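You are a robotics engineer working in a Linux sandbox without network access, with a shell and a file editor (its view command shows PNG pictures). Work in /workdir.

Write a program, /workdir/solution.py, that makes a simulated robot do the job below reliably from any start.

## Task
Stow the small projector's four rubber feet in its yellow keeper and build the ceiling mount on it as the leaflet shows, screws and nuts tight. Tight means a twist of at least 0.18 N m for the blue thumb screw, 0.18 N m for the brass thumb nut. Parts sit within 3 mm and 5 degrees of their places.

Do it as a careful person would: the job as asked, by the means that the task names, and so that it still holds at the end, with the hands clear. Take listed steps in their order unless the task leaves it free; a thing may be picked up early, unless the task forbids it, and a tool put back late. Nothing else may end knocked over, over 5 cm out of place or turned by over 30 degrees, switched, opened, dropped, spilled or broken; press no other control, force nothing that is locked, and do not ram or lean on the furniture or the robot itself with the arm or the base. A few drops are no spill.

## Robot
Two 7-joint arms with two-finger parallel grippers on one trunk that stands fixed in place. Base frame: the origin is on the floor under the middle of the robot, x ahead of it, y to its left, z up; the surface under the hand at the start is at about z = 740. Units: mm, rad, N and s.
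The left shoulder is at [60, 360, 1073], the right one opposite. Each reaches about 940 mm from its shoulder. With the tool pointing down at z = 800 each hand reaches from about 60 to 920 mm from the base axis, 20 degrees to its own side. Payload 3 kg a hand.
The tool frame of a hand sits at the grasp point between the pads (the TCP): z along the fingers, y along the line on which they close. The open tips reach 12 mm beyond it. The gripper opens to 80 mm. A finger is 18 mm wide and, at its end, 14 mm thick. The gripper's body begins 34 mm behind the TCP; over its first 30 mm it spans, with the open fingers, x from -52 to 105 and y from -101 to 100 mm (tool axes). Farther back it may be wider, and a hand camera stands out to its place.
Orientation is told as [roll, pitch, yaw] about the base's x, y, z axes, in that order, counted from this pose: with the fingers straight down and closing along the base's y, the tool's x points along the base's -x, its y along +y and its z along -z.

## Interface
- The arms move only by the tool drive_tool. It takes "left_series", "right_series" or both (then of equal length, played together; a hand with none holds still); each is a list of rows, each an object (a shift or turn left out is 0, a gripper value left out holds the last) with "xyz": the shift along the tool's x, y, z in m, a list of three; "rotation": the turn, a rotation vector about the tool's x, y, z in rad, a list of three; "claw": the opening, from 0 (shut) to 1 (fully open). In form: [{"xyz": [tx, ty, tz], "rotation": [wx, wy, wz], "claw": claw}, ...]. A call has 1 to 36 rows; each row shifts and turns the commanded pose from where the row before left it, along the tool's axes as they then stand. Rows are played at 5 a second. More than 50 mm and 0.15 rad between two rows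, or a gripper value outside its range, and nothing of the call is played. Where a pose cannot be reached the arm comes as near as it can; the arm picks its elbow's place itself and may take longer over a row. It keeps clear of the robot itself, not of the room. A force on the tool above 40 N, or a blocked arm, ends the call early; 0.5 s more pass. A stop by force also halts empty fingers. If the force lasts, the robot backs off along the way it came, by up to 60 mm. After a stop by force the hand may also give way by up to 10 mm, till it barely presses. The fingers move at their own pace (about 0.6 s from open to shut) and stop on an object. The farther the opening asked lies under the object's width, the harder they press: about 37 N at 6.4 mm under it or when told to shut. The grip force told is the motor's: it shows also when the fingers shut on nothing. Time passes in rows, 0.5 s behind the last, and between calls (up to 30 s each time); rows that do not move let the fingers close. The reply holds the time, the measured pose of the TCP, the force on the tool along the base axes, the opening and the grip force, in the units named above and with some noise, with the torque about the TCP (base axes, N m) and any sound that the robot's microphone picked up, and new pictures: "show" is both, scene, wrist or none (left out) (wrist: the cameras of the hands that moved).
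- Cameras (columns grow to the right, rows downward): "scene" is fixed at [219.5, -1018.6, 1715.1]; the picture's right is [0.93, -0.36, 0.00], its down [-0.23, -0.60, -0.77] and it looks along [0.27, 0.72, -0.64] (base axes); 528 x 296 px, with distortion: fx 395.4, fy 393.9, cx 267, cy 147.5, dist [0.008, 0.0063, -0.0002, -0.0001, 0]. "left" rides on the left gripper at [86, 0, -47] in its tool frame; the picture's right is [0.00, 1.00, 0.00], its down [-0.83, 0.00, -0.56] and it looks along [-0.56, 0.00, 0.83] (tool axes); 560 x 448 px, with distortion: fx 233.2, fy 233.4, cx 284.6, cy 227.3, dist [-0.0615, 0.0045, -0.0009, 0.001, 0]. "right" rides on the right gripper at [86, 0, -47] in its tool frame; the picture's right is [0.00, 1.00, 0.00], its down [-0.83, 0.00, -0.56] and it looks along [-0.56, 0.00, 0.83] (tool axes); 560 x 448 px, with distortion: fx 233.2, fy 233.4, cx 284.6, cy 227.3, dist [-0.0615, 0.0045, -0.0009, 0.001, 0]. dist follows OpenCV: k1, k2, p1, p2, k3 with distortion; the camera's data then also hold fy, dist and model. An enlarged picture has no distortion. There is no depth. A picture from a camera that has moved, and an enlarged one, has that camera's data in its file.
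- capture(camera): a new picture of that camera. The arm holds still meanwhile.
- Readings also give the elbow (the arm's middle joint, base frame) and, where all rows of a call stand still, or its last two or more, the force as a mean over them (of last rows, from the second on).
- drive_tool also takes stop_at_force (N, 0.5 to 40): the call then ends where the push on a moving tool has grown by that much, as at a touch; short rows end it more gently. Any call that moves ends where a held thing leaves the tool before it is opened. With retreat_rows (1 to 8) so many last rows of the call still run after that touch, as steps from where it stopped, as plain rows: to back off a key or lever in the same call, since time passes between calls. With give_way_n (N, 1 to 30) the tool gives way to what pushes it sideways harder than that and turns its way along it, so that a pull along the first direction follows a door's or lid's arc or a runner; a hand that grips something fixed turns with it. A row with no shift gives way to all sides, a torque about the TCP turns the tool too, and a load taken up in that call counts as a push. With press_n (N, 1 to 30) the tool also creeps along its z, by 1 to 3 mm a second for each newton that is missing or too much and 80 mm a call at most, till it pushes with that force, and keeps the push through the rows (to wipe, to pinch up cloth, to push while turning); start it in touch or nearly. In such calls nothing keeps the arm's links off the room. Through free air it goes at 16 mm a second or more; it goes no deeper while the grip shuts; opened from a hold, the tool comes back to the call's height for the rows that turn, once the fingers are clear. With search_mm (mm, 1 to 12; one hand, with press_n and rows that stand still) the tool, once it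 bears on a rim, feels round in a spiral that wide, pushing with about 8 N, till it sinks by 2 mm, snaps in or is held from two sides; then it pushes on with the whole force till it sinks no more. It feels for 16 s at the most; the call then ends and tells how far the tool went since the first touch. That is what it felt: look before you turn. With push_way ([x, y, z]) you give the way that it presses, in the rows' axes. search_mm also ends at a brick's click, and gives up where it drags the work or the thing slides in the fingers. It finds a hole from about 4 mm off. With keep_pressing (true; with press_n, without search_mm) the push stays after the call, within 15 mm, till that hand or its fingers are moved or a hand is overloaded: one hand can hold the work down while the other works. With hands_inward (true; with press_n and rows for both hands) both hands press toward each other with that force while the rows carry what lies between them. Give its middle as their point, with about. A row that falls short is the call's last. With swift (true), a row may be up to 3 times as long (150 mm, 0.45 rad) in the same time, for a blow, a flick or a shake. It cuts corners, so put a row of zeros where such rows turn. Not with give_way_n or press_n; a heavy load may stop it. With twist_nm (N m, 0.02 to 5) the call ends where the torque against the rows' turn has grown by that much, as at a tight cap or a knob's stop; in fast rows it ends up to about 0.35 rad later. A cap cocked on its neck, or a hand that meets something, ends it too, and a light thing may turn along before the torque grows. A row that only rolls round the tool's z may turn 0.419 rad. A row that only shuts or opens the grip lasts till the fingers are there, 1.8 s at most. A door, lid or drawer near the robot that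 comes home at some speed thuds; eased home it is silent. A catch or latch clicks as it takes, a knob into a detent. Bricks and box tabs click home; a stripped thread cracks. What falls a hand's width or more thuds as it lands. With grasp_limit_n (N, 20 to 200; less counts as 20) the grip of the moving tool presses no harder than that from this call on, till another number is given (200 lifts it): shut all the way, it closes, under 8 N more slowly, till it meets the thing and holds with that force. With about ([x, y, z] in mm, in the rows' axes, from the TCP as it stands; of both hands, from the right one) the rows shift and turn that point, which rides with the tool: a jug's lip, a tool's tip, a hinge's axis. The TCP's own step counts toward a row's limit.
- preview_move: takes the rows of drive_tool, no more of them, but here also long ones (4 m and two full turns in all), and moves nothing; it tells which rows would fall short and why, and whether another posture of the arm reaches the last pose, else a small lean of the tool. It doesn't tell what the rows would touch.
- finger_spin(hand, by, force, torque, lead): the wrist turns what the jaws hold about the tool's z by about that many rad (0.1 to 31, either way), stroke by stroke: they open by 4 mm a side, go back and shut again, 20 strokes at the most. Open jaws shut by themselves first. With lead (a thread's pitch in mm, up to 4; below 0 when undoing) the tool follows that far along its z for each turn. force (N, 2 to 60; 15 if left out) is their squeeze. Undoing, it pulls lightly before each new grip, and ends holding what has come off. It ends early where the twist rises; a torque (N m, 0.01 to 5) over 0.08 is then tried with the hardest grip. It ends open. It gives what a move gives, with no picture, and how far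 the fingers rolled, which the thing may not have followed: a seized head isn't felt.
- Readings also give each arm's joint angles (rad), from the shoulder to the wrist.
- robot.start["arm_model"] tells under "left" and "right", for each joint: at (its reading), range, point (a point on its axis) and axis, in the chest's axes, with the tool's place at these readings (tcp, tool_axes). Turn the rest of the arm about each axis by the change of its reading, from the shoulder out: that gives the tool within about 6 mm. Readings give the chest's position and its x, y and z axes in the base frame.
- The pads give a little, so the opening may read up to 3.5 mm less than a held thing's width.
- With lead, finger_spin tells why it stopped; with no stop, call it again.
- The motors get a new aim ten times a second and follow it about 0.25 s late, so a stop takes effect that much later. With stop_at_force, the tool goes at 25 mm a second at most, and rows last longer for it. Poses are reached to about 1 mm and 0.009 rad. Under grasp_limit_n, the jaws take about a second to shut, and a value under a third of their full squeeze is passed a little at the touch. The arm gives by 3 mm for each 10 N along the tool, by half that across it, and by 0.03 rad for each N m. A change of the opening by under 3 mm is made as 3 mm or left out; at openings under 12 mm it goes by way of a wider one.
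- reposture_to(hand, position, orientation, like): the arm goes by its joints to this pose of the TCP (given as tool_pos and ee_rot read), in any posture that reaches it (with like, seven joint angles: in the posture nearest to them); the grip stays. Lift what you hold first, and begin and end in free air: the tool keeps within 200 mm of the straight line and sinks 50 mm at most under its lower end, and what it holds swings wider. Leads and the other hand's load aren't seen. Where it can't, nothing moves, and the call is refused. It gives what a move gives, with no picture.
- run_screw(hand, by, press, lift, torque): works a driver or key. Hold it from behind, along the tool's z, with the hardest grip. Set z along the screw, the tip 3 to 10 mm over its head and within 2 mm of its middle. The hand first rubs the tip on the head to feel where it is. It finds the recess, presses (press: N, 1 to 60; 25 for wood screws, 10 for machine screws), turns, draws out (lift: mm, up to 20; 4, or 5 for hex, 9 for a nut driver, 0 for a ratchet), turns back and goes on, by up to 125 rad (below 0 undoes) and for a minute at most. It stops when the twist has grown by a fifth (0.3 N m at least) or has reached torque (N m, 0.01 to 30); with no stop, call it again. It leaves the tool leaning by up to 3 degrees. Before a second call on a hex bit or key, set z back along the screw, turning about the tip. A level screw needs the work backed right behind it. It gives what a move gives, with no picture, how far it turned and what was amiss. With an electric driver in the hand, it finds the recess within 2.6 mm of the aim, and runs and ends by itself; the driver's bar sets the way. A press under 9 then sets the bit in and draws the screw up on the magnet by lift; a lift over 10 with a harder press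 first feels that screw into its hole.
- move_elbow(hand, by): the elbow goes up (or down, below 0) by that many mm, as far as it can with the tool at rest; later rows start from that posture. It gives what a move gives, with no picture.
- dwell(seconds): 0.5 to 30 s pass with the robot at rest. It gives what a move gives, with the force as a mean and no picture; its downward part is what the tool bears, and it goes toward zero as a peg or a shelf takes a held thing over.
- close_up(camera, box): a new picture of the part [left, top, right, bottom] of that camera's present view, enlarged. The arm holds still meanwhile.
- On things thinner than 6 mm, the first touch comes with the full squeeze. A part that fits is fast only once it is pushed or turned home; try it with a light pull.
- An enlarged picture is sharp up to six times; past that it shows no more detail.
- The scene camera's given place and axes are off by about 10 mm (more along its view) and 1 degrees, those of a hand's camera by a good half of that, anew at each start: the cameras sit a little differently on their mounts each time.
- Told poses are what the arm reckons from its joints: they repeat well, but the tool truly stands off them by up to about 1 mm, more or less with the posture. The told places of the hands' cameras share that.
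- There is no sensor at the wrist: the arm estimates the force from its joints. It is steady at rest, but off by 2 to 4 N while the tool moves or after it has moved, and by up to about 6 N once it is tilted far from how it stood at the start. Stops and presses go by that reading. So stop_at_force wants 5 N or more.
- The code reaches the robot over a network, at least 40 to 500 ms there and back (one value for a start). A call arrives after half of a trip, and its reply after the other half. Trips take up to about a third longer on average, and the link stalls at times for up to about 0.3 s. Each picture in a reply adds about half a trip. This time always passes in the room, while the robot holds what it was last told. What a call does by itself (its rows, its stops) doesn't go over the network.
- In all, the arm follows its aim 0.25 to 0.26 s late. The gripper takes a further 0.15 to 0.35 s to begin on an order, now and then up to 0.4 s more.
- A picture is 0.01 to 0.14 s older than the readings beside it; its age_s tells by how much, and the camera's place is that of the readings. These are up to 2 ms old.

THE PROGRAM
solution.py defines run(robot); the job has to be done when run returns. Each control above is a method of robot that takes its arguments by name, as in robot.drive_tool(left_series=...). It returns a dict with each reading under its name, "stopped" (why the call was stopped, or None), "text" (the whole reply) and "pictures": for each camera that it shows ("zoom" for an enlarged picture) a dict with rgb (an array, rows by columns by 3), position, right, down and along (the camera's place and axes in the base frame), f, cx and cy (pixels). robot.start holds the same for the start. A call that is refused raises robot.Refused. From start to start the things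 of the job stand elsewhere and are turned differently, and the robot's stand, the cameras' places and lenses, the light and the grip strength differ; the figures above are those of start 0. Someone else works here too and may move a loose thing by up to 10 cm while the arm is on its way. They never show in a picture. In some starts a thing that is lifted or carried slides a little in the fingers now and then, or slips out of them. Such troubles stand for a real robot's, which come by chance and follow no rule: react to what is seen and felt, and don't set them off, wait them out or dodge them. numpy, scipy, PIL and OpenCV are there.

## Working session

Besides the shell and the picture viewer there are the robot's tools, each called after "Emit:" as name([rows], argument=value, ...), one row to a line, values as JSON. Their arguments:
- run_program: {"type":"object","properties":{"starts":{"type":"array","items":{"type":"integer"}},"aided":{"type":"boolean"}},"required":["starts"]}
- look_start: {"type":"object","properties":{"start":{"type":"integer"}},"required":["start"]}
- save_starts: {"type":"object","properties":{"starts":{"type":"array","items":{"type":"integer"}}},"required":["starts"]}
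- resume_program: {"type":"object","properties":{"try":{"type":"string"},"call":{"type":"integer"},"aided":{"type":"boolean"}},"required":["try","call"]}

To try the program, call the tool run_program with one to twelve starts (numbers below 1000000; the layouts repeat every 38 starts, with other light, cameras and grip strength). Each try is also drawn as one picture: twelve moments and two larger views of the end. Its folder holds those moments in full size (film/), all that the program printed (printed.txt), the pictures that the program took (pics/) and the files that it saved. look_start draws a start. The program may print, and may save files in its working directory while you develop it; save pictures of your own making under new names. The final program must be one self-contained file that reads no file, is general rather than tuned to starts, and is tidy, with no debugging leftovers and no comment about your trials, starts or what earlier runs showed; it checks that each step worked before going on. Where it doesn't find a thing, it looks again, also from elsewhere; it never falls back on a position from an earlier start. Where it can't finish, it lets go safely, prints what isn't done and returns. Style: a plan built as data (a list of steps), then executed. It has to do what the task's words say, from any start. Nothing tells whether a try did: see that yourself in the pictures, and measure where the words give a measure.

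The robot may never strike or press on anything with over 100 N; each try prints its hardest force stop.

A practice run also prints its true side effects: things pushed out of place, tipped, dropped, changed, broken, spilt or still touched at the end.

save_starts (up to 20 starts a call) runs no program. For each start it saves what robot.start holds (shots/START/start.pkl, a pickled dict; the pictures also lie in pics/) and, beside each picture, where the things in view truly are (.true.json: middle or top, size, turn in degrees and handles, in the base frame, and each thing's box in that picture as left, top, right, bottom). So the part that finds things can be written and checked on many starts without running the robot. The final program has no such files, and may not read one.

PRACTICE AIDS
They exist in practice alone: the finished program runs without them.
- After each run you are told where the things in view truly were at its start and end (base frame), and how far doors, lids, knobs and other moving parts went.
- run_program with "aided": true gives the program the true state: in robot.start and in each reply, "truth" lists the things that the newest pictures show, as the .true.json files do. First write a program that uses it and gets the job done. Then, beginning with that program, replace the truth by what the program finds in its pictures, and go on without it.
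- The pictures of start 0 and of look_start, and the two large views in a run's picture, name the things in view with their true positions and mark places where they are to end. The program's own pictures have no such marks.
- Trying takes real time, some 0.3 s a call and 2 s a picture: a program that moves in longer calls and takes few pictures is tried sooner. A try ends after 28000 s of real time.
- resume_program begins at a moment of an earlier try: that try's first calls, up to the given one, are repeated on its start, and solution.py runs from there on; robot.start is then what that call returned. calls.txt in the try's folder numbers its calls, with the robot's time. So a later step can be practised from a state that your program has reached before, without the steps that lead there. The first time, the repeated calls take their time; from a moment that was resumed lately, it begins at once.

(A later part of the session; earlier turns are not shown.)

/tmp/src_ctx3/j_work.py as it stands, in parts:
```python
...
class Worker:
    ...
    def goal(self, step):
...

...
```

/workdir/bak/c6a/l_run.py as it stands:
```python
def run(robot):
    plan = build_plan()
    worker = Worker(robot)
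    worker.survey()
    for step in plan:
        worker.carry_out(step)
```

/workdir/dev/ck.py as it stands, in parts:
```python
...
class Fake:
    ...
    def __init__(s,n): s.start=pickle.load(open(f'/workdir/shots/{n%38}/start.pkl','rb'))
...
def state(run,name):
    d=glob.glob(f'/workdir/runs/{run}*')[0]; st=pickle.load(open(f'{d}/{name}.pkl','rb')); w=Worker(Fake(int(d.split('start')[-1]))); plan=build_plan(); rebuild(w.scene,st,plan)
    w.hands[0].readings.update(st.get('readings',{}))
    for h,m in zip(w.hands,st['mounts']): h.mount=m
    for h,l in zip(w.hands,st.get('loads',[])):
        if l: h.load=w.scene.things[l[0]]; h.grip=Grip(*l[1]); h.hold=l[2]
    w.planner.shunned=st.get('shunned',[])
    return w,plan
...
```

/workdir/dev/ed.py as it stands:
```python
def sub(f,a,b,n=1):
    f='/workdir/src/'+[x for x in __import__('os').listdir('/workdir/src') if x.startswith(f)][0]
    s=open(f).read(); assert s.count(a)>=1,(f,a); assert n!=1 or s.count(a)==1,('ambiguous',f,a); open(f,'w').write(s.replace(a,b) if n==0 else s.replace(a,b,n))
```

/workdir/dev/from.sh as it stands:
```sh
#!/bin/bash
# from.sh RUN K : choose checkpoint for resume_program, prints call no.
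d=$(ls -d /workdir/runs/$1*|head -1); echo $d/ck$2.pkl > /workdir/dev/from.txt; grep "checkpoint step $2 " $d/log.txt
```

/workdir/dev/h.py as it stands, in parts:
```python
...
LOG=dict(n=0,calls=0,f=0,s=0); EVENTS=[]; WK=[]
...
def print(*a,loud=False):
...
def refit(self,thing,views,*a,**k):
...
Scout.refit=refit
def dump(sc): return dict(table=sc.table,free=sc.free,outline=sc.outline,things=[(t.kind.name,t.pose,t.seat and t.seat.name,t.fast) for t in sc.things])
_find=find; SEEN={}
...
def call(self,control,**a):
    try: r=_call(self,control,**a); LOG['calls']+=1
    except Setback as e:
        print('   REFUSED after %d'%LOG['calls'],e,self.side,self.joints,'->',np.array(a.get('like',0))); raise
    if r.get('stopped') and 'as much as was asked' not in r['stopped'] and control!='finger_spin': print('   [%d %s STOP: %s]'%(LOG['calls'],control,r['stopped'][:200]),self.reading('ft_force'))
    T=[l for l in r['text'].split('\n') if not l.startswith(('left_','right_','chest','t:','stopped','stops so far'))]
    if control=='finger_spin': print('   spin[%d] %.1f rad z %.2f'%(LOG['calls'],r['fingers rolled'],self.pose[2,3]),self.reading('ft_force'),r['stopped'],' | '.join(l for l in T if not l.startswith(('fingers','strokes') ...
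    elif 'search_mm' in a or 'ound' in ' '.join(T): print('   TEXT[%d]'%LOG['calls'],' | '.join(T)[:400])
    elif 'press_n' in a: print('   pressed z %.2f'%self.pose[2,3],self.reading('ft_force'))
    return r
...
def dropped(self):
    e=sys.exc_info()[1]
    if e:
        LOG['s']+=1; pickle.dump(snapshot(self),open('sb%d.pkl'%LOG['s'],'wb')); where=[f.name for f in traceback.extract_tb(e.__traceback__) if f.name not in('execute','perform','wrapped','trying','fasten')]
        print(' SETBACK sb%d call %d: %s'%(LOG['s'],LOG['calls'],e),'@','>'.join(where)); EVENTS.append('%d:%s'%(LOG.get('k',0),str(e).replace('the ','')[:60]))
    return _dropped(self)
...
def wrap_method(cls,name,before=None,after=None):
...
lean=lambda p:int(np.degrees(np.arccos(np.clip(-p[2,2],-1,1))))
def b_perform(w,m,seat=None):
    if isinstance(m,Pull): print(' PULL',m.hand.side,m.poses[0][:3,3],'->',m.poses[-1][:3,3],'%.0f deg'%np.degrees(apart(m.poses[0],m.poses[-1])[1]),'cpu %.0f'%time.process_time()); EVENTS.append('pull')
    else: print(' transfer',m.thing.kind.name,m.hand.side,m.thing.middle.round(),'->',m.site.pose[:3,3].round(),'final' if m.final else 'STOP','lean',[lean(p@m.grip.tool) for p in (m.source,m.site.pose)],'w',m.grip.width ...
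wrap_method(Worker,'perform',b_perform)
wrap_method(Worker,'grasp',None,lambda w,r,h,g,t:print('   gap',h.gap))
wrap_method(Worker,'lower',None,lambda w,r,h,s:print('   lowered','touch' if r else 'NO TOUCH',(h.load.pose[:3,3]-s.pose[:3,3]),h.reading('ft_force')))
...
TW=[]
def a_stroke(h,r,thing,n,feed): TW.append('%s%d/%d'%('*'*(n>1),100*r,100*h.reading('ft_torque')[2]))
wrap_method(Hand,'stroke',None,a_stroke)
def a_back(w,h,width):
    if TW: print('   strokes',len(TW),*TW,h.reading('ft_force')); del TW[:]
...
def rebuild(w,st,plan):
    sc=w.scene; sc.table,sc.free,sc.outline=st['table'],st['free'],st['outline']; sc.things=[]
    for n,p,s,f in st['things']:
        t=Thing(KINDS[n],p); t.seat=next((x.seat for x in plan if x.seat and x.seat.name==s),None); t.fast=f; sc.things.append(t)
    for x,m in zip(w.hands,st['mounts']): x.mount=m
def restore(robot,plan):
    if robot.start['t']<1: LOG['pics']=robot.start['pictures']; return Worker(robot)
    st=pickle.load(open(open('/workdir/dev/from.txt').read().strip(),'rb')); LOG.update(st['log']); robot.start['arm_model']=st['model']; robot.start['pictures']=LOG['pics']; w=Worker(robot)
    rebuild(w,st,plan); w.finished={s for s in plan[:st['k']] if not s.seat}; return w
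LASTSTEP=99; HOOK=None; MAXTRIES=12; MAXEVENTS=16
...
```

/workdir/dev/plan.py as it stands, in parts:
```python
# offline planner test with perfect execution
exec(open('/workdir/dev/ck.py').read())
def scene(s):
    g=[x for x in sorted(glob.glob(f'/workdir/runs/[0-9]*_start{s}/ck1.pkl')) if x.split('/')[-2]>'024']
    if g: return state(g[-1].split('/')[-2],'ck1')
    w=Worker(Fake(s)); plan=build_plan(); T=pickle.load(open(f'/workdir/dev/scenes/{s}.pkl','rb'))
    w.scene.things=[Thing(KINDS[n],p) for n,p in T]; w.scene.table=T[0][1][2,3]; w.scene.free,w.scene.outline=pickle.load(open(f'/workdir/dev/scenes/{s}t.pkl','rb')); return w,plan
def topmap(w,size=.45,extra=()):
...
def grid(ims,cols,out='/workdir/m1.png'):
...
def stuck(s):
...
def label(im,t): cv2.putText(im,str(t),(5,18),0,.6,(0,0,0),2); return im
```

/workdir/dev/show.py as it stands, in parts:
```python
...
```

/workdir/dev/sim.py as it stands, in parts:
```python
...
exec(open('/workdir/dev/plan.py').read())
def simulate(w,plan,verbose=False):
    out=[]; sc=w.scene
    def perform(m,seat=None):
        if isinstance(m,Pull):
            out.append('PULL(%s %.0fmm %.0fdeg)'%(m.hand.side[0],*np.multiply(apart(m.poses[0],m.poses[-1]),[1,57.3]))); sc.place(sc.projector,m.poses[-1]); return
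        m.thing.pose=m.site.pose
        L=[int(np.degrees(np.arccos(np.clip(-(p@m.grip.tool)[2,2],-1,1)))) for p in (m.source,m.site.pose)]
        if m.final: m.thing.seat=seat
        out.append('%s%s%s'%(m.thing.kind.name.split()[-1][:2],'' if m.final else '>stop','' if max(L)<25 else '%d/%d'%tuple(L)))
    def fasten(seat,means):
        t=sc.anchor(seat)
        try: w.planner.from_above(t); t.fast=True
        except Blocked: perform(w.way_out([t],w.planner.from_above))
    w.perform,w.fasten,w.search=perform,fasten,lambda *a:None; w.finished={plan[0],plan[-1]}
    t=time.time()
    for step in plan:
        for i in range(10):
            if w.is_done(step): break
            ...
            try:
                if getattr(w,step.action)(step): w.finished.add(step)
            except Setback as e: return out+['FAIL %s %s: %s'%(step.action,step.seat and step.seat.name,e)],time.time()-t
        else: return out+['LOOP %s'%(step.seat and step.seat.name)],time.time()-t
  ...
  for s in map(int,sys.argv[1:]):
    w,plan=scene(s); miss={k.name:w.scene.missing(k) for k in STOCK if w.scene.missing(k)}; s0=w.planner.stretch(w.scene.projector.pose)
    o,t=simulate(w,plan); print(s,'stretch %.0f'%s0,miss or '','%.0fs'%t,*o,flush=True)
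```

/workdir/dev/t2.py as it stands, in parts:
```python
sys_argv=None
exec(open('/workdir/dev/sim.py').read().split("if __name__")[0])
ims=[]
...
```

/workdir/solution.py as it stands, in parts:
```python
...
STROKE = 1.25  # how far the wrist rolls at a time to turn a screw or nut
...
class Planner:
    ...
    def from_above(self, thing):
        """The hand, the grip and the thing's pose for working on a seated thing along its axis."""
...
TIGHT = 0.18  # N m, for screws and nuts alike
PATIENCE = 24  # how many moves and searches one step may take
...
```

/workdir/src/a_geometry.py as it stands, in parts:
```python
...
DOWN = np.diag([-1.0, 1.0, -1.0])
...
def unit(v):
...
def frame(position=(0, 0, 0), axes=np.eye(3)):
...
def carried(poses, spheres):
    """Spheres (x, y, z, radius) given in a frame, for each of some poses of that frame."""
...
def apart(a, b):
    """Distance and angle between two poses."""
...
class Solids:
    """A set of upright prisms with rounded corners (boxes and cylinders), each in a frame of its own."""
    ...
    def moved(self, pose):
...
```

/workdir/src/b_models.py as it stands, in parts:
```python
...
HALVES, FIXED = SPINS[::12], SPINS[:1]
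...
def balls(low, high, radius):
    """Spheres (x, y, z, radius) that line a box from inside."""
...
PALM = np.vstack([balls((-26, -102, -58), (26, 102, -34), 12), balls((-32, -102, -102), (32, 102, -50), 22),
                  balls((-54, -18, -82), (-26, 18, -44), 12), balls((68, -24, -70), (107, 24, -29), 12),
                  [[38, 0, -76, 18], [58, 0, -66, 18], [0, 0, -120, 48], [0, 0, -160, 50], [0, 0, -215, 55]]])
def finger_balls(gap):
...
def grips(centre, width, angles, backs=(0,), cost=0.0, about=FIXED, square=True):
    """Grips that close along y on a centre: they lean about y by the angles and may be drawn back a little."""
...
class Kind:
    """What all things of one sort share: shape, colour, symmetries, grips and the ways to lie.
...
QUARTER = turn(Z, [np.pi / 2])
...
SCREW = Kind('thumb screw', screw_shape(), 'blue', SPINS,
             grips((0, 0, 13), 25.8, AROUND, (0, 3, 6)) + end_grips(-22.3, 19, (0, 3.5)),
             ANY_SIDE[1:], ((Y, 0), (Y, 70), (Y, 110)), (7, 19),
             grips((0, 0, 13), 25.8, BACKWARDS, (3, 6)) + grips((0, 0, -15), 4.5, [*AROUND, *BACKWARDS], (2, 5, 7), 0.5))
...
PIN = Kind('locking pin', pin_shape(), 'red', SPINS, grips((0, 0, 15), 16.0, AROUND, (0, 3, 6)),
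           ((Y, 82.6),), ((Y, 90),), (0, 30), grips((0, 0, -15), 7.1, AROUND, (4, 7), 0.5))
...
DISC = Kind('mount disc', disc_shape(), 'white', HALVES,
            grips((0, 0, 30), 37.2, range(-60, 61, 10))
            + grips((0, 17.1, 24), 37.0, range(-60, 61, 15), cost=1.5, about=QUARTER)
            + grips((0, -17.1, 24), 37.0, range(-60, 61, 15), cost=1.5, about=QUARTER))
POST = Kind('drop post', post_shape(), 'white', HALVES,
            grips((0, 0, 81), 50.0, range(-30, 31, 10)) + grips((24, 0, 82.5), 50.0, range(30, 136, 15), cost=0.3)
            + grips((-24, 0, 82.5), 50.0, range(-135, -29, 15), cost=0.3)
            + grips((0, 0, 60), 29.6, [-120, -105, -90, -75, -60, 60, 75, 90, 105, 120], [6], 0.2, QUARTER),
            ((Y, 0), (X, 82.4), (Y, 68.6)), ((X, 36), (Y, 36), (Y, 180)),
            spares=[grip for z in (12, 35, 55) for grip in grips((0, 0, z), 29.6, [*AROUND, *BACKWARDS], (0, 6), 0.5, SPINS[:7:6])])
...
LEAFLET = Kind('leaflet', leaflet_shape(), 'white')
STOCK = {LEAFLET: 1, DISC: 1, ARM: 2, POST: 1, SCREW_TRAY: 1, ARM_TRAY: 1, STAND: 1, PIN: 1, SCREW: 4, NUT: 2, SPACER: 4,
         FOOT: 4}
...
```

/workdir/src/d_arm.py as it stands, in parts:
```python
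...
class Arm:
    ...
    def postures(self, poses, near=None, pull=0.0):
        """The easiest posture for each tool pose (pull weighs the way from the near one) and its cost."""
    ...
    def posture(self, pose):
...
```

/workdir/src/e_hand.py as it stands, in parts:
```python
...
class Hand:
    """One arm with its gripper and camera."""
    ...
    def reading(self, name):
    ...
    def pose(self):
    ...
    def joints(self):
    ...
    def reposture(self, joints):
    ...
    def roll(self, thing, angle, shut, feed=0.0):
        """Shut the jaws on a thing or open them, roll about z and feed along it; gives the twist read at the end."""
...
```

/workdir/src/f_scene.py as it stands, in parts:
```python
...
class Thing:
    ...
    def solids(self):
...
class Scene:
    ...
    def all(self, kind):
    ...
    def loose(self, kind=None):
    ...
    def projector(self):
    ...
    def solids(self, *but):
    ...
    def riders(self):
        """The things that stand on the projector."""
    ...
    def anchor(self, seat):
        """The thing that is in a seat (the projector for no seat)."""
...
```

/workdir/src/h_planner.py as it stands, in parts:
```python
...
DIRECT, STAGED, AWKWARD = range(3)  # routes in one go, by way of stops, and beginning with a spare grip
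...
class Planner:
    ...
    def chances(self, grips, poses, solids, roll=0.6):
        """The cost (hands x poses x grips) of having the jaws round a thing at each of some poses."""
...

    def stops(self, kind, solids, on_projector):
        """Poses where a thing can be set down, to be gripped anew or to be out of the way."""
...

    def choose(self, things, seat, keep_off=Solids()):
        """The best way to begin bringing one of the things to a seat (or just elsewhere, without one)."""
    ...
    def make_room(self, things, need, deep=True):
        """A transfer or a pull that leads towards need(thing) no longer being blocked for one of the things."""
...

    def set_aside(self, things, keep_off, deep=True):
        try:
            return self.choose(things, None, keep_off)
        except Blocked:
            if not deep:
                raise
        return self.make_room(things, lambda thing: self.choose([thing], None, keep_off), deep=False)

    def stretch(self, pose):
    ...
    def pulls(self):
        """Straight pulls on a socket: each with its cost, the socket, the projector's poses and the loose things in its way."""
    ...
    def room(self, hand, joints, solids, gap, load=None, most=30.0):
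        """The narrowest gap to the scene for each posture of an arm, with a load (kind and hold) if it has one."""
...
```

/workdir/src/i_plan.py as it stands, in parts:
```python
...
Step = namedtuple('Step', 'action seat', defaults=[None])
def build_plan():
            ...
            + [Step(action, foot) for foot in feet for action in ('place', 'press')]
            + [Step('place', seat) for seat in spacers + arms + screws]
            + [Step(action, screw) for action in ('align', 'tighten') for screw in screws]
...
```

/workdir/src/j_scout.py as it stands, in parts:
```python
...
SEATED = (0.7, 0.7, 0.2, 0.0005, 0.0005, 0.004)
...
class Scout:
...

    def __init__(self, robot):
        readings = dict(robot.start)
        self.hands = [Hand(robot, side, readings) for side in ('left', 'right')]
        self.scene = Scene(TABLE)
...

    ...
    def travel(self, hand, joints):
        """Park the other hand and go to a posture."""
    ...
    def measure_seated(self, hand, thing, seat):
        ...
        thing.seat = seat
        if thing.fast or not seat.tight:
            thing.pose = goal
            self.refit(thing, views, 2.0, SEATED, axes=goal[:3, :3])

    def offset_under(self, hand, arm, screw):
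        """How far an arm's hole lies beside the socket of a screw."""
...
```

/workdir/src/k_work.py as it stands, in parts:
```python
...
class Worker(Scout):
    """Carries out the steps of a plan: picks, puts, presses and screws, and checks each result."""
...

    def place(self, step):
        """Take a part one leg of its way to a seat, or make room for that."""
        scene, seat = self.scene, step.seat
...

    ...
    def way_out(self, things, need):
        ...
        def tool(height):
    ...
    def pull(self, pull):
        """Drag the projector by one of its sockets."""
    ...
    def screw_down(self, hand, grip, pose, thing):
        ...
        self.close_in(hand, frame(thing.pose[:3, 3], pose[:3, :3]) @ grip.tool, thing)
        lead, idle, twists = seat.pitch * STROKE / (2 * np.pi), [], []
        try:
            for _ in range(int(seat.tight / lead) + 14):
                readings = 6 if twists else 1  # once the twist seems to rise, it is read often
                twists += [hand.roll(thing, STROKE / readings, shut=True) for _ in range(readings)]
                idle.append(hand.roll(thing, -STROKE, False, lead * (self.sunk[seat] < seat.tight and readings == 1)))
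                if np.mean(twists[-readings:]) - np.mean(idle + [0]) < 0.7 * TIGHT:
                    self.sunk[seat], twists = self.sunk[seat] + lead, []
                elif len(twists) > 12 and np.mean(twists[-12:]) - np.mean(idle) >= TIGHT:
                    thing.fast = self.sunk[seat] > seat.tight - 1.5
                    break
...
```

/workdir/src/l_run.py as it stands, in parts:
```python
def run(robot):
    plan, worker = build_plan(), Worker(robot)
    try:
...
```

```bash
cd /workdir; cat > dev/t.py <<'E'
exec(open('/workdir/dev/ed.py').read())
sub('k','''        lead, idle, twists = seat.pitch * STROKE / (2 * np.pi), [], []
        try:
            for _ in range(int(seat.tight / lead) + 14):
                readings = 6 if twists else 1  # once the twist seems to rise, it is read often
                twists += [hand.roll(thing, STROKE / readings, shut=True) for _ in range(readings)]
                idle.append(hand.roll(thing, -STROKE, False, lead * (self.sunk[seat] < seat.tight and readings == 1)))
                if np.mean(twists[-readings:]) - np.mean(idle + [0]) < 0.7 * TIGHT:
                    self.sunk[seat], twists = self.sunk[seat] + lead, []
''','''        lead, idle, twists = seat.pitch * STROKE / (2 * np.pi), [], []
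        try:
            for depth in self.sunk[seat] + lead * np.arange(1, seat.tight / lead + 14):
                readings = 6 if twists else 1  # once the twist seems to rise, it is read often
                feed = lead * (depth < seat.tight) / readings
                twists += [hand.roll(thing, STROKE / readings, True, feed) for _ in range(readings)]
                idle.append(hand.roll(thing, -STROKE, False))
                if np.mean(twists[-readings:]) - np.mean(idle + [0]) < 0.7 * TIGHT:
                    self.sunk[seat], twists = depth, []
''')
sub('j','''        if thing.fast or not seat.tight:
            thing.pose = goal
            self.refit(thing, views, 2.0, SEATED, axes=goal[:3, :3])
''','''        if thing.fast or not seat.tight:
            thing.pose = goal
        if not seat.tight:
            self.refit(thing, views, 2.0, SEATED, axes=goal[:3, :3])
''')
s=open('/workdir/dev/h.py').read()
s=s.replace('''def a_stroke(h,r,thing,n,feed): TW.append('%s%d/%d'%('*'*(n>1),100*r,100*h.reading('ft_torque')[2]))
wrap_method(Hand,'stroke',None,a_stroke)
def a_back(w,h,width):''','''SUB=[]
def a_stroke(h,r,thing,angle,shut,feed=0):
    if shut: SUB.append(r)
    elif SUB: TW.append('%s%d/%d'%('*'*(len(SUB)>1),100*np.mean(SUB),100*r)); del SUB[:]
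wrap_method(Hand,'roll',None,a_stroke)
wrap_method(Scout,'offset_under',None,lambda w,r,*a:print('   arm offset %.2f'%r))
def a_back(w,h):''')
s=s.replace("lambda w,r,h,g,t:print('   gap',h.gap)","lambda w,r,h,g,t:print('   gap',h.gap)")
s=s.replace("'w',m.grip.width,","'w',m.grip.width,'SPARE'*m.grip.spare,")
s=s.replace("(t.kind.name,t.pose,t.seat and t.seat.name,t.fast)","(t.kind.name,t.pose,t.seat and t.seat.name,t.fast+2*t.aligned)").replace("t.fast=f;","t.fast=bool(f&1); t.aligned=f>1;").replace("'fasten'","'work_on'")
open('/workdir/dev/h.py','w').write(s)
s=open('/workdir/dev/ck.py').read(); s=s.replace("t.fast=f;","t.fast=bool(f&1); t.aligned=f>1;"); open('/workdir/dev/ck.py','w').write(s)
s=open('/workdir/dev/sim.py').read()
s=s.replace('''    def fasten(seat,means):
        t=sc.anchor(seat)
        try: w.planner.from_above(t); t.fast=True
        except Blocked: perform(w.way_out([t],w.planner.from_above))
    w.perform,w.fasten,w.search''','''    def fasten(step,access,means):
        t=sc.anchor(step.seat)
        try: access(t); t.aligned=True; t.fast=step.action!='align'
        except Blocked: perform(w.way_out([t],access))
    w.perform,w.work_on,w.search''').replace("'' if m.final else '>stop',","'' if m.final else '>stop'+'!'*m.grip.spare,")
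s=s.replace("            except Setback as e: return","            except Setback as e: keep(w); return").replace("def simulate(","def keep(w):\n    sc=w.scene; pickle.dump(dict(table=sc.table,free=sc.free,outline=sc.outline,things=[(t.kind.name,t.pose,t.seat and t.seat.name,t.fast+2*t.aligned) for t in sc.things]),open('/workdir/dev/stuck%d.pkl'%w.n,'wb'))\ndef simulate(")
s=s.replace("w,plan=scene(s); miss","w,plan=scene(s); w.n=s; miss")
open('/workdir/dev/sim.py','w').write(s)
E
python dev/t.py; (timeout 550 python dev/sim.py 5 12 13 31 > /tmp/s1.txt 2>&1 &  timeout 550 python dev/sim.py 15 32 16 9 1 > /tmp/s2.txt 2>&1; wait); cat /tmp/s1.txt /tmp/s2.txt
```

```text
5 stretch 764  37s fo fo fo fo sp sp sp sp ar ar sc14/75 sc45/45 PULL(r 40mm 0deg) sc>stop! sc45/44 PULL(l 40mm 0deg) sc>stop!38/38 sc45/44 di nu nu po pi44/44
12 stretch 875  16s PULL(r 58mm 5deg) sp>stop44/45 nu>stop!48/47 PULL(l 80mm 0deg) fo fo fo fo sp sp sp sp ar ar sc30/59 sc44/44 sc18/90 sc>stop!15/27 sc45/44 di30/29 nu nu po>stop!42/42 po48/20 pi28/30
13 stretch 777  30s fo fo fo fo sp sp sp sp>stop!35/32 sp>stop29/59 sp ar ar sc45/45 sc15/74 sc14/75 FAIL place thumb screw 4 in its socket: no way is found to make room
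31 stretch 756  49s fo fo fo fo sp sp sp sp ar ar sc3/90 sc14/75 sc>stop sc45/45 PULL(l 19mm 2deg) sc>stop! sc45/45 di30/29 nu nu po5/29 PULL(r 55mm 19deg) pi36/33
15 stretch 746  69s fo fo fo fo sp sp sp PULL(l 58mm 5deg) po>stop65/66 sp>stop!28/28 sp ar ar sc45/45 sc15/74 sc>stop! sc29/60 sc>stop! sc45/44 di29/29 nu nu po38/30 pi45/45
32 stretch 830  31s PULL(l 28mm 17deg) fo fo fo fo sp sp sp>stop45/45 sp PULL(l 20mm 0deg) sp>stop! sp>stop29/60 sp ar ar sc30/59 sc30/59 sc44/45 sc>stop! sc45/45 di30/30 nu nu FAIL place the drop post in the clevis: no way is found to make room
16 stretch 595  9s fo fo fo fo sp sp sp sp ar ar sc30/59 sc3/89 sc15/75 sc>stop sc45/45 di nu nu po>stop!54/44 po7/89 pi44/45
9 stretch 784  46s fo fo fo fo sp sp sp sp ar ar sc30/59 sc16/59 sc29/59 sc32/29 di nu nu31/29 po30/29 PULL(r 58mm 5deg) pi28/33
1 stretch 702  120s fo fo fo fo sp sp sp30/29 sp>stop! sp ar ar sc29/59 sc14/75 sc6/90 sc>stop sc45/45 di30/29 nu nu43/45 po PULL(r 33mm 7deg) pi33/33
```

```bash
cd /workdir
cp -r src bak/c8b; cat > dev/t.py <<'E'
exec(open('/workdir/dev/plan.py').read())
I=[]
for s,kind in ((13,SCREW),(32,POST)):
    w,plan=stuck(s); sc=w.scene; t=sc.loose(kind)[0]; P=w.planner
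    I.append(label(topmap(w,.7)[20:560,120:770].copy(),s))
    def n(without):
        c=P.chances(kind.spares,t.pose@kind.turns,sc.solids(t,*without)); return np.isfinite(c).sum((1,2)),c.min().round(1)
    print(s,t.middle,[np.linalg.norm((t.middle-h.arm.shoulder)[:2]).round() for h in w.hands],'all',n([]),'no leaflet',n(sc.all(LEAFLET)),'no proj',n([sc.projector]+sc.riders()),'no proj,disc',n([sc.projector]+sc.riders()+sc.all(DISC)),'none',n(sc.things))
    pl=sorted(P.pulls(),key=lambda p:p[0]); print(len(pl), 'min x reached',min(p[2][-1][0,3] for p in pl), sc.projector.pose[:3,3])
grid(I,2)
E
python dev/t.py
```

```text
13 [882.72  96.42 753.27] [np.float64(864.0), np.float64(941.0)] all (array([0, 0]), np.float64(inf)) no leaflet (array([0, 0]), np.float64(inf)) no proj (array([72,  0]), np.float64(3.8)) no proj,disc (array([72,  0]), np.float64(3.8)) none (array([85,  0]), np.float64(3.8))
59 min x reached 659.9324521839076 [687.8  126.92 739.33]
32 [909.17  78.4  783.49] [np.float64(895.0), np.float64(956.0)] all (array([0, 0]), np.float64(inf)) no leaflet (array([0, 0]), np.float64(inf)) no proj (array([3, 0]), np.float64(7.6)) no proj,disc (array([3, 0]), np.float64(7.6)) none (array([3, 0]), np.float64(7.8))
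95 min x reached 571.0560879665961 [712.01 141.89 738.99]
```

View /workdir/m1.png

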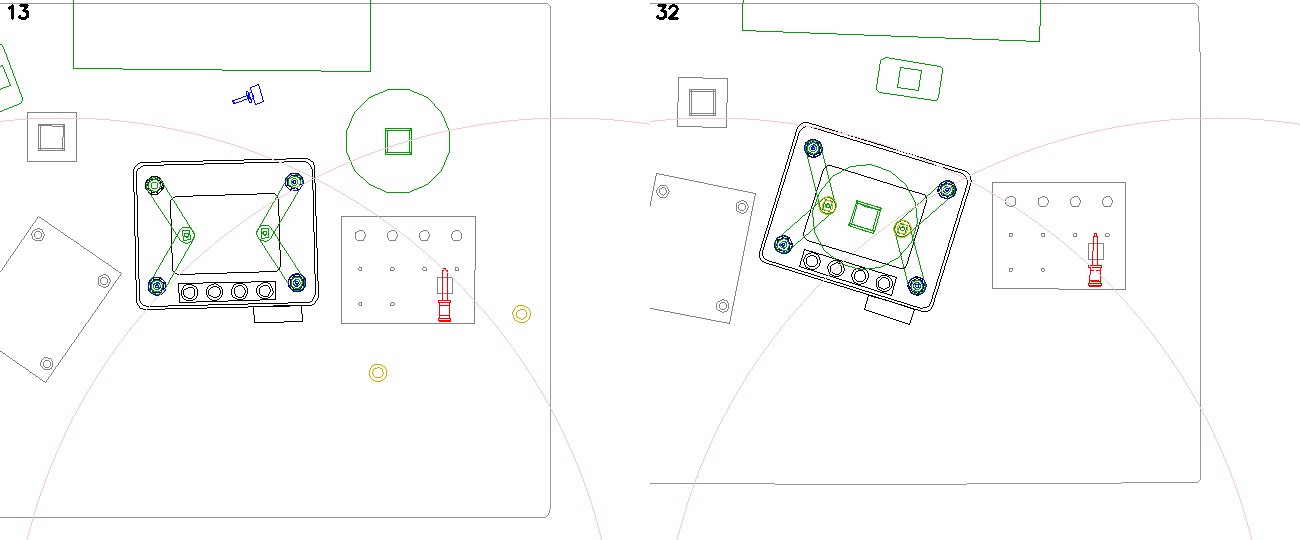

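```bash
cd /workdir; cat > dev/t.py <<'E'
exec(open('/workdir/dev/plan.py').read())
w,plan=stuck(32); sc=w.scene; t=sc.loose(POST)[0]; P=w.planner; print(t.pose.round(2)); print({k.name:(len(k.grips),len(k.spares)) for k in STOCK if k.grips})
S=sc.solids(*sc.things)
for z in (25,35,45,55,62):
  for a in (45,60,75,90):
    G=grips((0,0,z),29.6,[a],[6],0,QUARTER); T=t.pose@HALVES@G[0].tool; T=T[T[:,0,2].argmax()][None]
    j,c=w.hands[0].arm.postures(T)
    print(z,a,'self',POST.shape.solids.room(carried(G[0].tool[None],np.vstack([PALM,finger_balls(36)])),9).round(1),'palm',S.room(carried(T,PALM),30).round(),'ik',c.round(1),j[0].round(2),'arm',S.room(w.hands[0].arm.balls(j),50).round())
print(w.hands[0].arm.low,w.hands[0].arm.high)
E
python dev/t.py
```

```text
[[  0.15  -0.99  -0.   909.23]
 [  0.99   0.15   0.    78.39]
 [  0.    -0.     1.   739.49]
 [  0.     0.     0.     1.  ]]
{'mount disc': (26, 1194), 'mount arm': (70, 1104), 'drop post': (27, 783), 'locking pin': (57, 1272), 'thumb screw': (61, 1281), 'thumb nut': (63, 1500), 'spacer': (61, 1500), 'rubber foot': (61, 1500)}
25 45 self [-6.8] palm [30.] ik [inf] [ 0.    0.3   0.    1.8   0.    1.1  -0.79] arm [50.]
25 60 self [3.2] palm [10.] ik [inf] [ 0.    0.3   0.    1.8   0.    1.1  -0.79] arm [50.]
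25 75 self [3.2] palm [-10.] ik [inf] [ 0.    0.3   0.    1.8   0.    1.1  -0.79] arm [50.]
25 90 self [3.2] palm [-30.] ik [inf] [ 0.    0.3   0.    1.8   0.    1.1  -0.79] arm [50.]
35 45 self [-7.7] palm [30.] ik [inf] [ 0.    0.3   0.    1.8   0.    1.1  -0.79] arm [50.]
35 60 self [3.2] palm [20.] ik [inf] [ 0.    0.3   0.    1.8   0.    1.1  -0.79] arm [50.]
35 75 self [3.2] palm [-0.] ik [inf] [ 0.    0.3   0.    1.8   0.    1.1  -0.79] arm [50.]
35 90 self [3.2] palm [-20.] ik [inf] [ 0.    0.3   0.    1.8   0.    1.1  -0.79] arm [50.]
45 45 self [-5.] palm [30.] ik [inf] [ 0.    0.3   0.    1.8   0.    1.1  -0.79] arm [50.]
45 60 self [3.2] palm [30.] ik [inf] [ 0.    0.3   0.    1.8   0.    1.1  -0.79] arm [50.]
45 75 self [3.2] palm [10.] ik [inf] [ 0.    0.3   0.    1.8   0.    1.1  -0.79] arm [50.]
45 90 self [3.2] palm [-10.] ik [inf] [ 0.    0.3   0.    1.8   0.    1.1  -0.79] arm [50.]
55 45 self [-9.1] palm [30.] ik [2.1] [ 0.42  1.37 -0.21  0.86 -0.09  0.15 -2.75] arm [50.]
55 60 self [-2.5] palm [30.] ik [2.6] [ 0.55  1.5  -0.56  0.86 -0.06 -0.16 -2.43] arm [0.]
55 75 self [3.2] palm [20.] ik [inf] [ 0.    0.3   0.    1.8   0.    1.1  -0.79] arm [50.]
55 90 self [3.2] palm [0.] ik [3.7] [ 0.5   1.41 -0.31  0.84 -2.65  0.64 -0.09] arm [50.]
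62 45 self [-11.2] palm [30.] ik [1.8] [ 0.42  1.35 -0.2   0.89 -0.1   0.15 -2.75] arm [50.]
62 60 self [-7.2] palm [30.] ik [2.2] [ 0.55  1.48 -0.55  0.89 -0.06 -0.17 -2.44] arm [7.]
62 75 self [-1.4] palm [27.] ik [inf] [ 0.    0.3   0.    1.8   0.    1.1  -0.79] arm [50.]
62 90 self [3.2] palm [7.] ik [3.2] [ 0.6   1.43 -0.5   0.85 -2.54  0.59  0.  ] arm [50.]
[-2.86 -1.73 -2.86  0.1  -2.86 -0.58 -3.65] [2.86 1.73 2.86 3.04 2.86 3.12 2.08]
```

```bash
cd /workdir; cat > dev/t.py <<'E'
exec(open('/workdir/dev/ed.py').read())
sub('k','''    def place(self, step):
''','''    def gather(self, step):
        """Fetch the parts that the assembly would put out of reach later on."""
        scene = self.scene
        later = sum((seat.kind.shape.solids.moved(scene.projector.pose @ seat.pose) for seat in self.seats
                     if seat.kind not in (POST, PIN)), scene.solids(*scene.loose()))
        parts = self.held or [thing for thing in scene.loose()
                              if thing not in scene.riders() and not self.planner.can_grip(thing, later)]
        if not parts or self.tries[step] > PATIENCE / 2:
            return True
        try:
            move = self.planner.set_aside(parts, Solids()) if self.held else self.planner.fetch(parts)
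        except Blocked:
            return True
        self.perform(move)

    def place(self, step):
''')
sub('k','''    def __init__(self, robot):
        super().__init__(robot)
        self.finished''','''    def __init__(self, robot, seats):
        super().__init__(robot)
        self.seats = seats
        self.finished''')
sub('l','plan, worker = build_plan(), Worker(robot)','plan = build_plan()\n    worker = Worker(robot, [step.seat for step in plan if step.action == \'place\'])')
sub('i','''            + [Step('place', seat) for seat in spacers + arms + screws]''','''            + [Step('gather')] + [Step('place', seat) for seat in spacers + arms + screws]''')
sub('h','''    def stops(self, kind''','''    def can_grip(self, thing, solids):
        kind = thing.kind
        return any(np.isfinite(self.chances(grips, thing.pose @ kind.turns, solids)).any() for grips in (kind.grips, kind.spares))

    def stops(self, kind''')
sub('k',"self.planner.set_aside(parts, Solids()) if self.held else self.planner.fetch(parts)","self.planner.set_aside(parts, Solids(), far=not self.held)")
sub('h','''    def set_aside(self, things, keep_off, deep=True):
        try:
            return self.choose(things, None, keep_off)
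        except Blocked:
            if not deep:
                raise
        return self.make_room(things, lambda thing: self.choose([thing], None, keep_off), deep=False)
''','''    def set_aside(self, things, keep_off, deep=True, far=False):
        """A move towards having one of the things elsewhere: deep allows clearing others away, far even a pull."""
        try:
            return self.choose(things, None, keep_off)
        except Blocked:
            if not deep:
                raise
        return self.make_room(things, lambda thing: self.choose([thing], None, keep_off), deep=far)
''')
for f in ('h.py','ck.py','plan.py'):
    s=open('/workdir/dev/'+f).read()
    s=s.replace("return Worker(robot)","return Worker(robot,SEATS(plan))").replace("w=Worker(robot)\n","w=Worker(robot,SEATS(plan))\n")
    s=s.replace("w=Worker(Fake(int(d.split('start')[-1]))); plan=build_plan();","plan=build_plan(); w=Worker(Fake(int(d.split('start')[-1])),SEATS(plan));").replace("w=Worker(Fake(s)); plan=build_plan();","plan=build_plan(); w=Worker(Fake(s),SEATS(plan));")
    if f!='plan.py': s="SEATS=lambda plan:[s.seat for s in plan if s.action=='place']\n"+s
    if f=='h.py': s=s.replace("w.finished={s for s in plan[:st['k']] if not s.seat}","w.finished={s for s in plan[:st['k']] if not s.seat}; w.sunk.update({x.seat:x.seat.tight for x in w.scene.things if x.fast})")
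    open('/workdir/dev/'+f,'w').write(s)
E
python dev/t.py; cat > dev/x4.py <<'E'
def HOOK(w,k,plan):
    if LOG.get('x'): return
    LOG['x']=1; h=w.hands[0]
    for q6 in (1.69,0.4):
        for q4 in (0.9,0.82,0.76,0.7,0.62):
            w.travel(h,h.arm.posture(frame([700,400,1150],DOWN)))
            q=np.array([0.1,0.85,0.1,q4,0.1,q6,-0.5])
            try:
                h.reposture(q); h.call('dwell',seconds=.5); print('X repo',q4,q6,'ok',h.joints,'err',(h.pose-h.arm.tool(q))[:3,3],'fk',(h.pose-h.arm.tool(h.joints))[:3,3],loud=True)
            except Setback as e: print('X repo',q4,q6,'refused',loud=True)
        q[3]=1.0; h.reposture(q); way=unit(h.arm.balls(h.joints[None])[0,6,:3]-h.arm.shoulder); p0=h.pose
        for d in (10,16,20,23,26):
            st=h.move(frame(d*way)@p0,step=5,rest=2); print('X drive',d,'q4 %.2f'%h.joints[3],'err',(h.pose-frame(d*way)@p0)[:3,3],h.reading('ft_force'),st,loud=True)
        h.move(p0)
_move=Hand.move
def move(h,*poses,**k):
    p0=h.pose; r=_move(h,*poses,**k)
    if sys._getframe(1).f_code.co_name=='pull': print('X pull',(poses[-1]-p0)[:3,3],'went',(h.pose-p0)[:3,3],'ang %.1f'%np.degrees(apart(poses[-1],h.pose)[1]),h.reading('ft_force'),h.reading('ft_torque'),h.gap,r,'lean',lean(p0),p0[:3,1],loud=True)
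    return r
Hand.move=move
E
bash dev/build.sh h x4; bash dev/from.sh 031_start1 30; (python dev/sim.py 13 5 31 0 4 11 21 24 > /tmp/s1.txt 2>&1 &)
```

```text
2625 solution.py
== checkpoint step 30 call 1167 t 1532.0 cpu 90
```

Emit:
resume_program(try="031_start1", call=1167)

```text
start 1: the program ran to its end; ended at 1947 s after 215 calls; force stops 2, the hardest at 40 N; side effects: none; picture: runs/034_start1/film.png
truly, at the start (base frame, mm): small projector middle [627.0, 5.0, 787.0], turned -90.0 degrees; rubber foot middle [565.0, 104.0, 838.0], turned -90.0 degrees; rubber foot middle [709.0, 105.0, 838.0], turned -90.0 degrees; rubber foot middle [566.0, -96.0, 838.0], turned -90.0 degrees; rubber foot middle [710.0, -95.0, 838.0], turned -90.0 degrees; white spacer middle [770.0, -119.0, 749.0], turned -173.0 degrees; white spacer middle [558.0, -157.0, 749.0], turned 108.0 degrees; white spacer middle [476.0, -206.0, 749.0], turned -3.0 degrees; white spacer middle [561.0, -405.0, 749.0], turned -168.0 degrees; mount arm middle [661.0, 327.0, 762.0], turned 103.0 degrees; mount arm middle [624.0, 222.0, 764.0], turned -74.0 degrees; mount disc middle [904.0, -364.0, 764.0], turned 151.0 degrees; drop post middle [861.0, 305.0, 784.0], turned 146.0 degrees; red locking pin middle [601.0, -337.0, 764.0], turned -90.0 degrees; blue thumb screw middle [735.0, -426.0, 753.0], turned -21.0 degrees; blue thumb screw middle [510.0, -367.0, 753.0], turned 147.0 degrees
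truly, at the end (base frame, mm): small projector middle [576.0, -33.0, 787.0], turned -96.0 degrees; rubber foot middle [507.0, -7.0, 831.0], turned -66.0 degrees; rubber foot middle [511.0, 28.0, 831.0], turned -81.0 degrees; rubber foot middle [499.0, -79.0, 831.0], turned -127.0 degrees; rubber foot middle [503.0, -43.0, 831.0], turned -111.0 degrees; white spacer middle [526.0, 72.0, 838.0], turned 3.0 degrees; white spacer middle [504.0, -126.0, 838.0], turned 10.0 degrees; white spacer middle [647.0, -141.0, 838.0], turned -83.0 degrees; mount arm middle [594.0, 42.0, 846.0], turned 84.0 degrees; mount arm middle [578.0, -112.0, 846.0], turned -96.0 degrees; mount disc middle [586.0, -34.0, 872.0], turned 83.0 degrees; drop post middle [541.0, -251.0, 790.0], turned -135.0 degrees; red locking pin middle [330.0, 29.0, 749.0], turned 90.0 degrees; blue thumb screw middle [647.0, -142.0, 846.0], turned -101.0 degrees; blue thumb screw middle [504.0, -126.0, 846.0], turned -122.0 degrees; blue thumb screw middle [526.0, 73.0, 846.0], turned 91.0 degrees
X repo 0.9 1.69 ok [ 0.09  0.85  0.12  0.91  0.08  1.68 -0.49] err [-0.15 -0.08 -0.07] fk [ 0.18 -0.11  0.7 ]
X repo 0.82 1.69 ok [ 0.09  0.85  0.13  0.83  0.08  1.68 -0.49] err [-0.23  0.45  0.07] fk [-0.48  0.23 -0.13]
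X repo 0.76 1.69 ok [ 0.09  0.86  0.13  0.75  0.08  1.69 -0.49] err [ 0.46 -0.58 -0.47] fk [-0.13 -0.08 -0.6 ]
X repo 0.7 1.69 ok [ 0.09  0.85  0.13  0.69  0.07  1.69 -0.49] err [ 0.8  -0.21 -0.24] fk [-0.01 -0.4   0.39]
X repo 0.62 1.69 ok [ 0.09  0.86  0.14  0.61  0.07  1.7  -0.49] err [0.45 0.18 0.24] fk [0.07 0.22 0.48]
X drive 10 q4 0.90 err [ 0.07 -0.09  0.46] [-1.6  2.6  1.2] None
X drive 16 q4 0.81 err [-0.17 -0.09  0.21] [-1.1  2.5  1.8] None
X drive 20 q4 0.70 err [ 0.14  0.41 -0.48] [0.2 0.7 0.3] None
X drive 23 q4 0.67 err [-0.38  0.46 -0.01] [ 0.1  0.3 -0.1] None
X drive 26 q4 0.50 err [ 0.3   0.02 -0.23] [-0.6  0.9  0.3] None
X repo 0.9 0.4 ok [ 0.07  0.85  0.14  0.9   0.04  0.4  -0.48] err [-0.02  0.75  0.33] fk [-0.14 -0.06  0.93]
X repo 0.82 0.4 ok [ 0.07  0.85  0.15  0.82  0.05  0.4  -0.48] err [-0.2   0.03 -0.08] fk [-0.25 -0.94 -0.26]
X repo 0.76 0.4 refused
X repo 0.7 0.4 refused
X repo 0.62 0.4 refused
X drive 10 q4 0.89 err [-0.43 -0.61  0.56] [-1.   0.6 -1. ] None
X drive 16 q4 0.79 err [ 0.03 -0.31  0.41] [ 0.2  2.2 -1.6] None
X drive 20 q4 0.72 err [-0.17 -0.02  0.61] [ 0.9  2.1 -2.5] None
X drive 23 q4 0.63 err [ 0.41 -0.17 -0.01] [ 1.3  3.4 -2.5] None
X drive 26 q4 0.42 err [-0.01 -0.22 -1.53] [ 1.8  0.4 -2.6] None
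X pull [-34.94 -48.78  -0.  ] went [-25.1 -37.   -0.2] ang 1.2 [11.8 19.4  4. ] [ 0.   -0.06 -0.06] 25.4 it fell short lean 39 [ 0.5  -0.87 -0.  ]
X pull [-11.25 -16.54   0.  ] went [-4.7 -8.3  0.2] ang 0.9 [ 8.4 13.6  2.7] [-0.13  0.05 -0.01] 25.4 it fell short lean 39 [ 0.52 -0.85 -0.  ]
X pull [-16.06 -11.88   0.  ] went [-6.6 -3.  -0.1] ang 0.8 [14.8 14.6  2.3] [-0.38  0.11 -0.03] 25.4 it fell short lean 39 [ 0.53 -0.84  0.  ]
ENOUGH at 35 t 1947 cpu 167 | pull | pull | pull | 35:locking pin or something else was in way of fingers | 35:locking pin or something else was in way of fingers | 35:locking pin or something else was in way of fingers | 35:locking pin or something else was in way of fingers (7 events)
```

```bash
cd /workdir
grep -v "^X" runs/034_start1/log.txt | cut -c1-190 | head -90; cat /tmp/s1.txt
```

```text
== checkpoint step 35 call 1168 t 1539.6 cpu 4
STEP 35 place the locking pin through the post
   REFUSED after 1197 reposture_to was refused: it found no way there; nothing moved left [-0.03  0.26 -0.04  1.53  0.01  1.35 -0.07] -> [ 0.1   0.85  0.1   0.76  0.1   0.4  -0.5 ]
   REFUSED after 1198 reposture_to was refused: it found no way there; nothing moved left [-0.02  0.26 -0.04  1.53  0.01  1.36 -0.07] -> [ 0.1   0.85  0.1   0.7   0.1   0.4  -0.5 ]
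   REFUSED after 1199 reposture_to was refused: it found no way there; nothing moved left [-0.02  0.26 -0.04  1.53  0.01  1.36 -0.07] -> [ 0.1   0.85  0.1   0.62  0.1   0.4  -0.5 ]
   sits False out -48.05 aside 363.03 angle 177.3
 PULL left [636.63   4.99 739.8 ] -> [601.69 -43.79 739.8 ] 0 deg cpu 117
  fit#230 measure_projector projector ok sup 0.71 n 375 d [-0.3  -1.04 -0.37] rot 0.1
   gap 25.4
  fit#231 locate_projector projector ok sup 0.19/0.72 n 847 d [ 7.2  12.86 -0.95] rot 1.5
   projector moved by 18.0
   sits False out -27.26 aside 327.85 angle 176.5
 PULL left [608.6  -31.7  738.48] -> [597.35 -48.24 738.48] 0 deg cpu 132
  fit#232 measure_projector projector ok sup 0.70 n 373 d [1.04 0.56 0.92] rot 0.2
   gap 25.4
  fit#233 locate_projector projector ok sup 0.23/0.66 n 844 d [ 7.04 10.61 -1.07] rot 1.0
   projector moved by 15.0
   sits False out -28.36 aside 322.79 angle 175.8
 PULL left [605.42 -36.9  738.32] -> [592.91 -51.25 738.32] 2 deg cpu 152
  fit#234 measure_projector projector ok sup 0.70 n 372 d [0.87 1.13 0.8 ] rot 0.1
   gap 25.4
  fit#235 locate_projector projector ok sup 0.22/0.67 n 817 d [-8.   16.42 -0.57] rot 6.4
   projector moved by 34.3
   sits False out 36.22 aside 322.07 angle 174.3
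 transfer locking pin right [ 601. -338.  762.] -> [604. -36. 877.] final lean [28, 30] w 16.0  cpu 156
  fit#236 sight locking pin ok sup 0.67/0.70 n 246 d [0.32 1.32 1.25] rot 2.3
 SETBACK sb1 call 1292: the locking pin or something else was in the way of the fingers @ place>pick>grasp>close_in
  fit#237 look_about screw tray ok sup 0.71 n 1617 d [ 0.04  0.55 -0.19] rot 0.1
  find#12 locking pin x1 4v 2s 0.71(600,-337,762 89°)
   sits False out 36.43 aside 321.17 angle 174.0
 transfer locking pin right [ 601. -338.  763.] -> [604. -36. 877.] final lean [29, 30] w 16.0  cpu 159
   REFUSED after 1304 reposture_to was refused: it found no way there; nothing moved right [-0.03  0.17 -0.05  1.99  0.37  1.24  0.81] -> [-0.43  0.35  0.35  2.38 -2.21  0.15 -1.11]
  fit#238 sight locking pin ok sup 0.67 n 248 d [0.19 0.79 0.73] rot 0.7
 SETBACK sb2 call 1310: the locking pin or something else was in the way of the fingers @ place>pick>grasp>close_in
  fit#239 look_about screw tray ok sup 0.71 n 1625 d [-0.09  0.2  -0.  ] rot 0.0
  find#13 locking pin x1 4v 1s 0.73(600,-337,763 89°)
   sits False out 36.27 aside 320.88 angle 174.1
 transfer locking pin right [ 601. -337.  763.] -> [604. -36. 877.] final lean [32, 30] w 16.0  cpu 161
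  fit#240 sight locking pin ok sup 0.68 n 281 d [0.2  0.21 0.79] rot 0.9
   [1327 drive_tool STOP: stopped in row 2 (right hand): the force on the tool passed its limit at 40 N (the readings are from after the stop); the commanded pose is now the measured one] [-
 SETBACK sb3 call 1328: the locking pin or something else was in the way of the fingers @ place>pick>grasp>close_in
  fit#241 look_about screw tray ok sup 0.71 n 1629 d [0.08 0.04 0.06] rot 0.0
  find#14 locking pin x1 4v 1s 0.72(600,-337,763 89°)
   sits False out 36.37 aside 320.75 angle 174.2
 transfer locking pin right [ 601. -337.  763.] -> [604. -36. 877.] final lean [34, 30] w 16.0  cpu 163
  fit#242 sight locking pin ok sup 0.72 n 282 d [0.15 0.48 0.5 ] rot 1.0
 SETBACK sb4 call 1346: the locking pin or something else was in the way of the fingers @ place>pick>grasp>close_in
  fit#243 look_about screw tray ok sup 0.73 n 1623 d [ 0.07  0.1  -0.06] rot 0.0
  find#15 locking pin x1 4v 2s 0.72(600,-336,762 89°)
   sits False out 36.30 aside 320.28 angle 174.8
 transfer locking pin right [ 601. -337.  763.] -> [338.  30. 748.] STOP lean [2, 7] w 16.0  cpu 167
  fit#244 sight locking pin ok sup 0.71 n 262 d [-0.03  0.11  0.84] rot 1.0
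   gap 15.6
  fit#245 measure_hold locking pin ok sup 0.60 n 272 d [-0.09 -0.22  0.11] rot 0.3
  fit#246 measure_hold locking pin ok sup 0.60 n 271 d [-0.08 -0.09  0.15] rot 0.5
   lowered NO TOUCH [-0.1   0.23 -0.07] [-0.8 -2.1  2.2]
  fit#247 sight locking pin ok sup 0.45/0.55 n 333 d [ 0.34 -0.62  0.79] rot 5.9
ENOUGH at 35 t 1947 cpu 167 | pull | pull | pull | 35:locking pin or something else was in way of fingers | 35:locking pin or something else was in way of fingers | 35:locking pin or somethi
13 stretch 777  42s fo fo fo fo sp sp sp sp>stop!35/32 sp>stop29/59 sp ar ar sc45/45 sc15/74 sc14/75 FAIL place thumb screw 4 in its socket: no way is found to make room
5 stretch 764  26s fo fo fo fo PULL(l 40mm 0deg) PULL(l 38mm 4deg) sp sp sp sp>stop44/45 sp ar ar sc14/74 sc30/59 sc>stop! sc45/44 sc>stop!38/38 sc45/44 di nu nu po pi44/44
31 stretch 756  47s fo fo fo fo PULL(r 20mm 0deg) sc>stop! sp sp sp sp ar ar sc0/90 sc15/75 sc1/90 sc>stop! sc45/45 di30/29 nu nu po5/29 PULL(r 55mm 19deg) pi36/33
0 stretch 771  9s fo fo fo fo sp sp sp sp30/29 ar ar sc29/59 sc0/90 sc19/90 sc44/45 di nu nu>stop5/45 nu po pi30/29
4 stretch 771  10s fo fo fo fo sp sp sp sp ar ar sc15/75 sc7/90 sc>stop sc45/45 sc>stop sc45/45 di39/40 nu nu po pi43/45
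11 stretch 826  13s sc>stop PULL(l 60mm 0deg) fo fo fo fo sp sp sp sp ar ar sc29/59 sc45/45 sc2/90 sc>stop! sc45/45 di nu31/29 nu>stop nu45/45 po7/90 pi44/45
21 stretch 836  8s sc>stop29/29 PULL(l 69mm 13deg) fo fo fo fo sp sp sp sp31/29 ar ar sc45/45 sc30/59 sc29/59 sc30/59 di nu nu po pi29/29
24 stretch 704  16s fo fo fo fo sp sp sp>stop!23/68 sp sp>stop! sp ar ar sc30/59 sc2/90 sc>stop sc45/45 sc>stop! sc45/45 di29/29 nu nu28/29 po pi30/29
```

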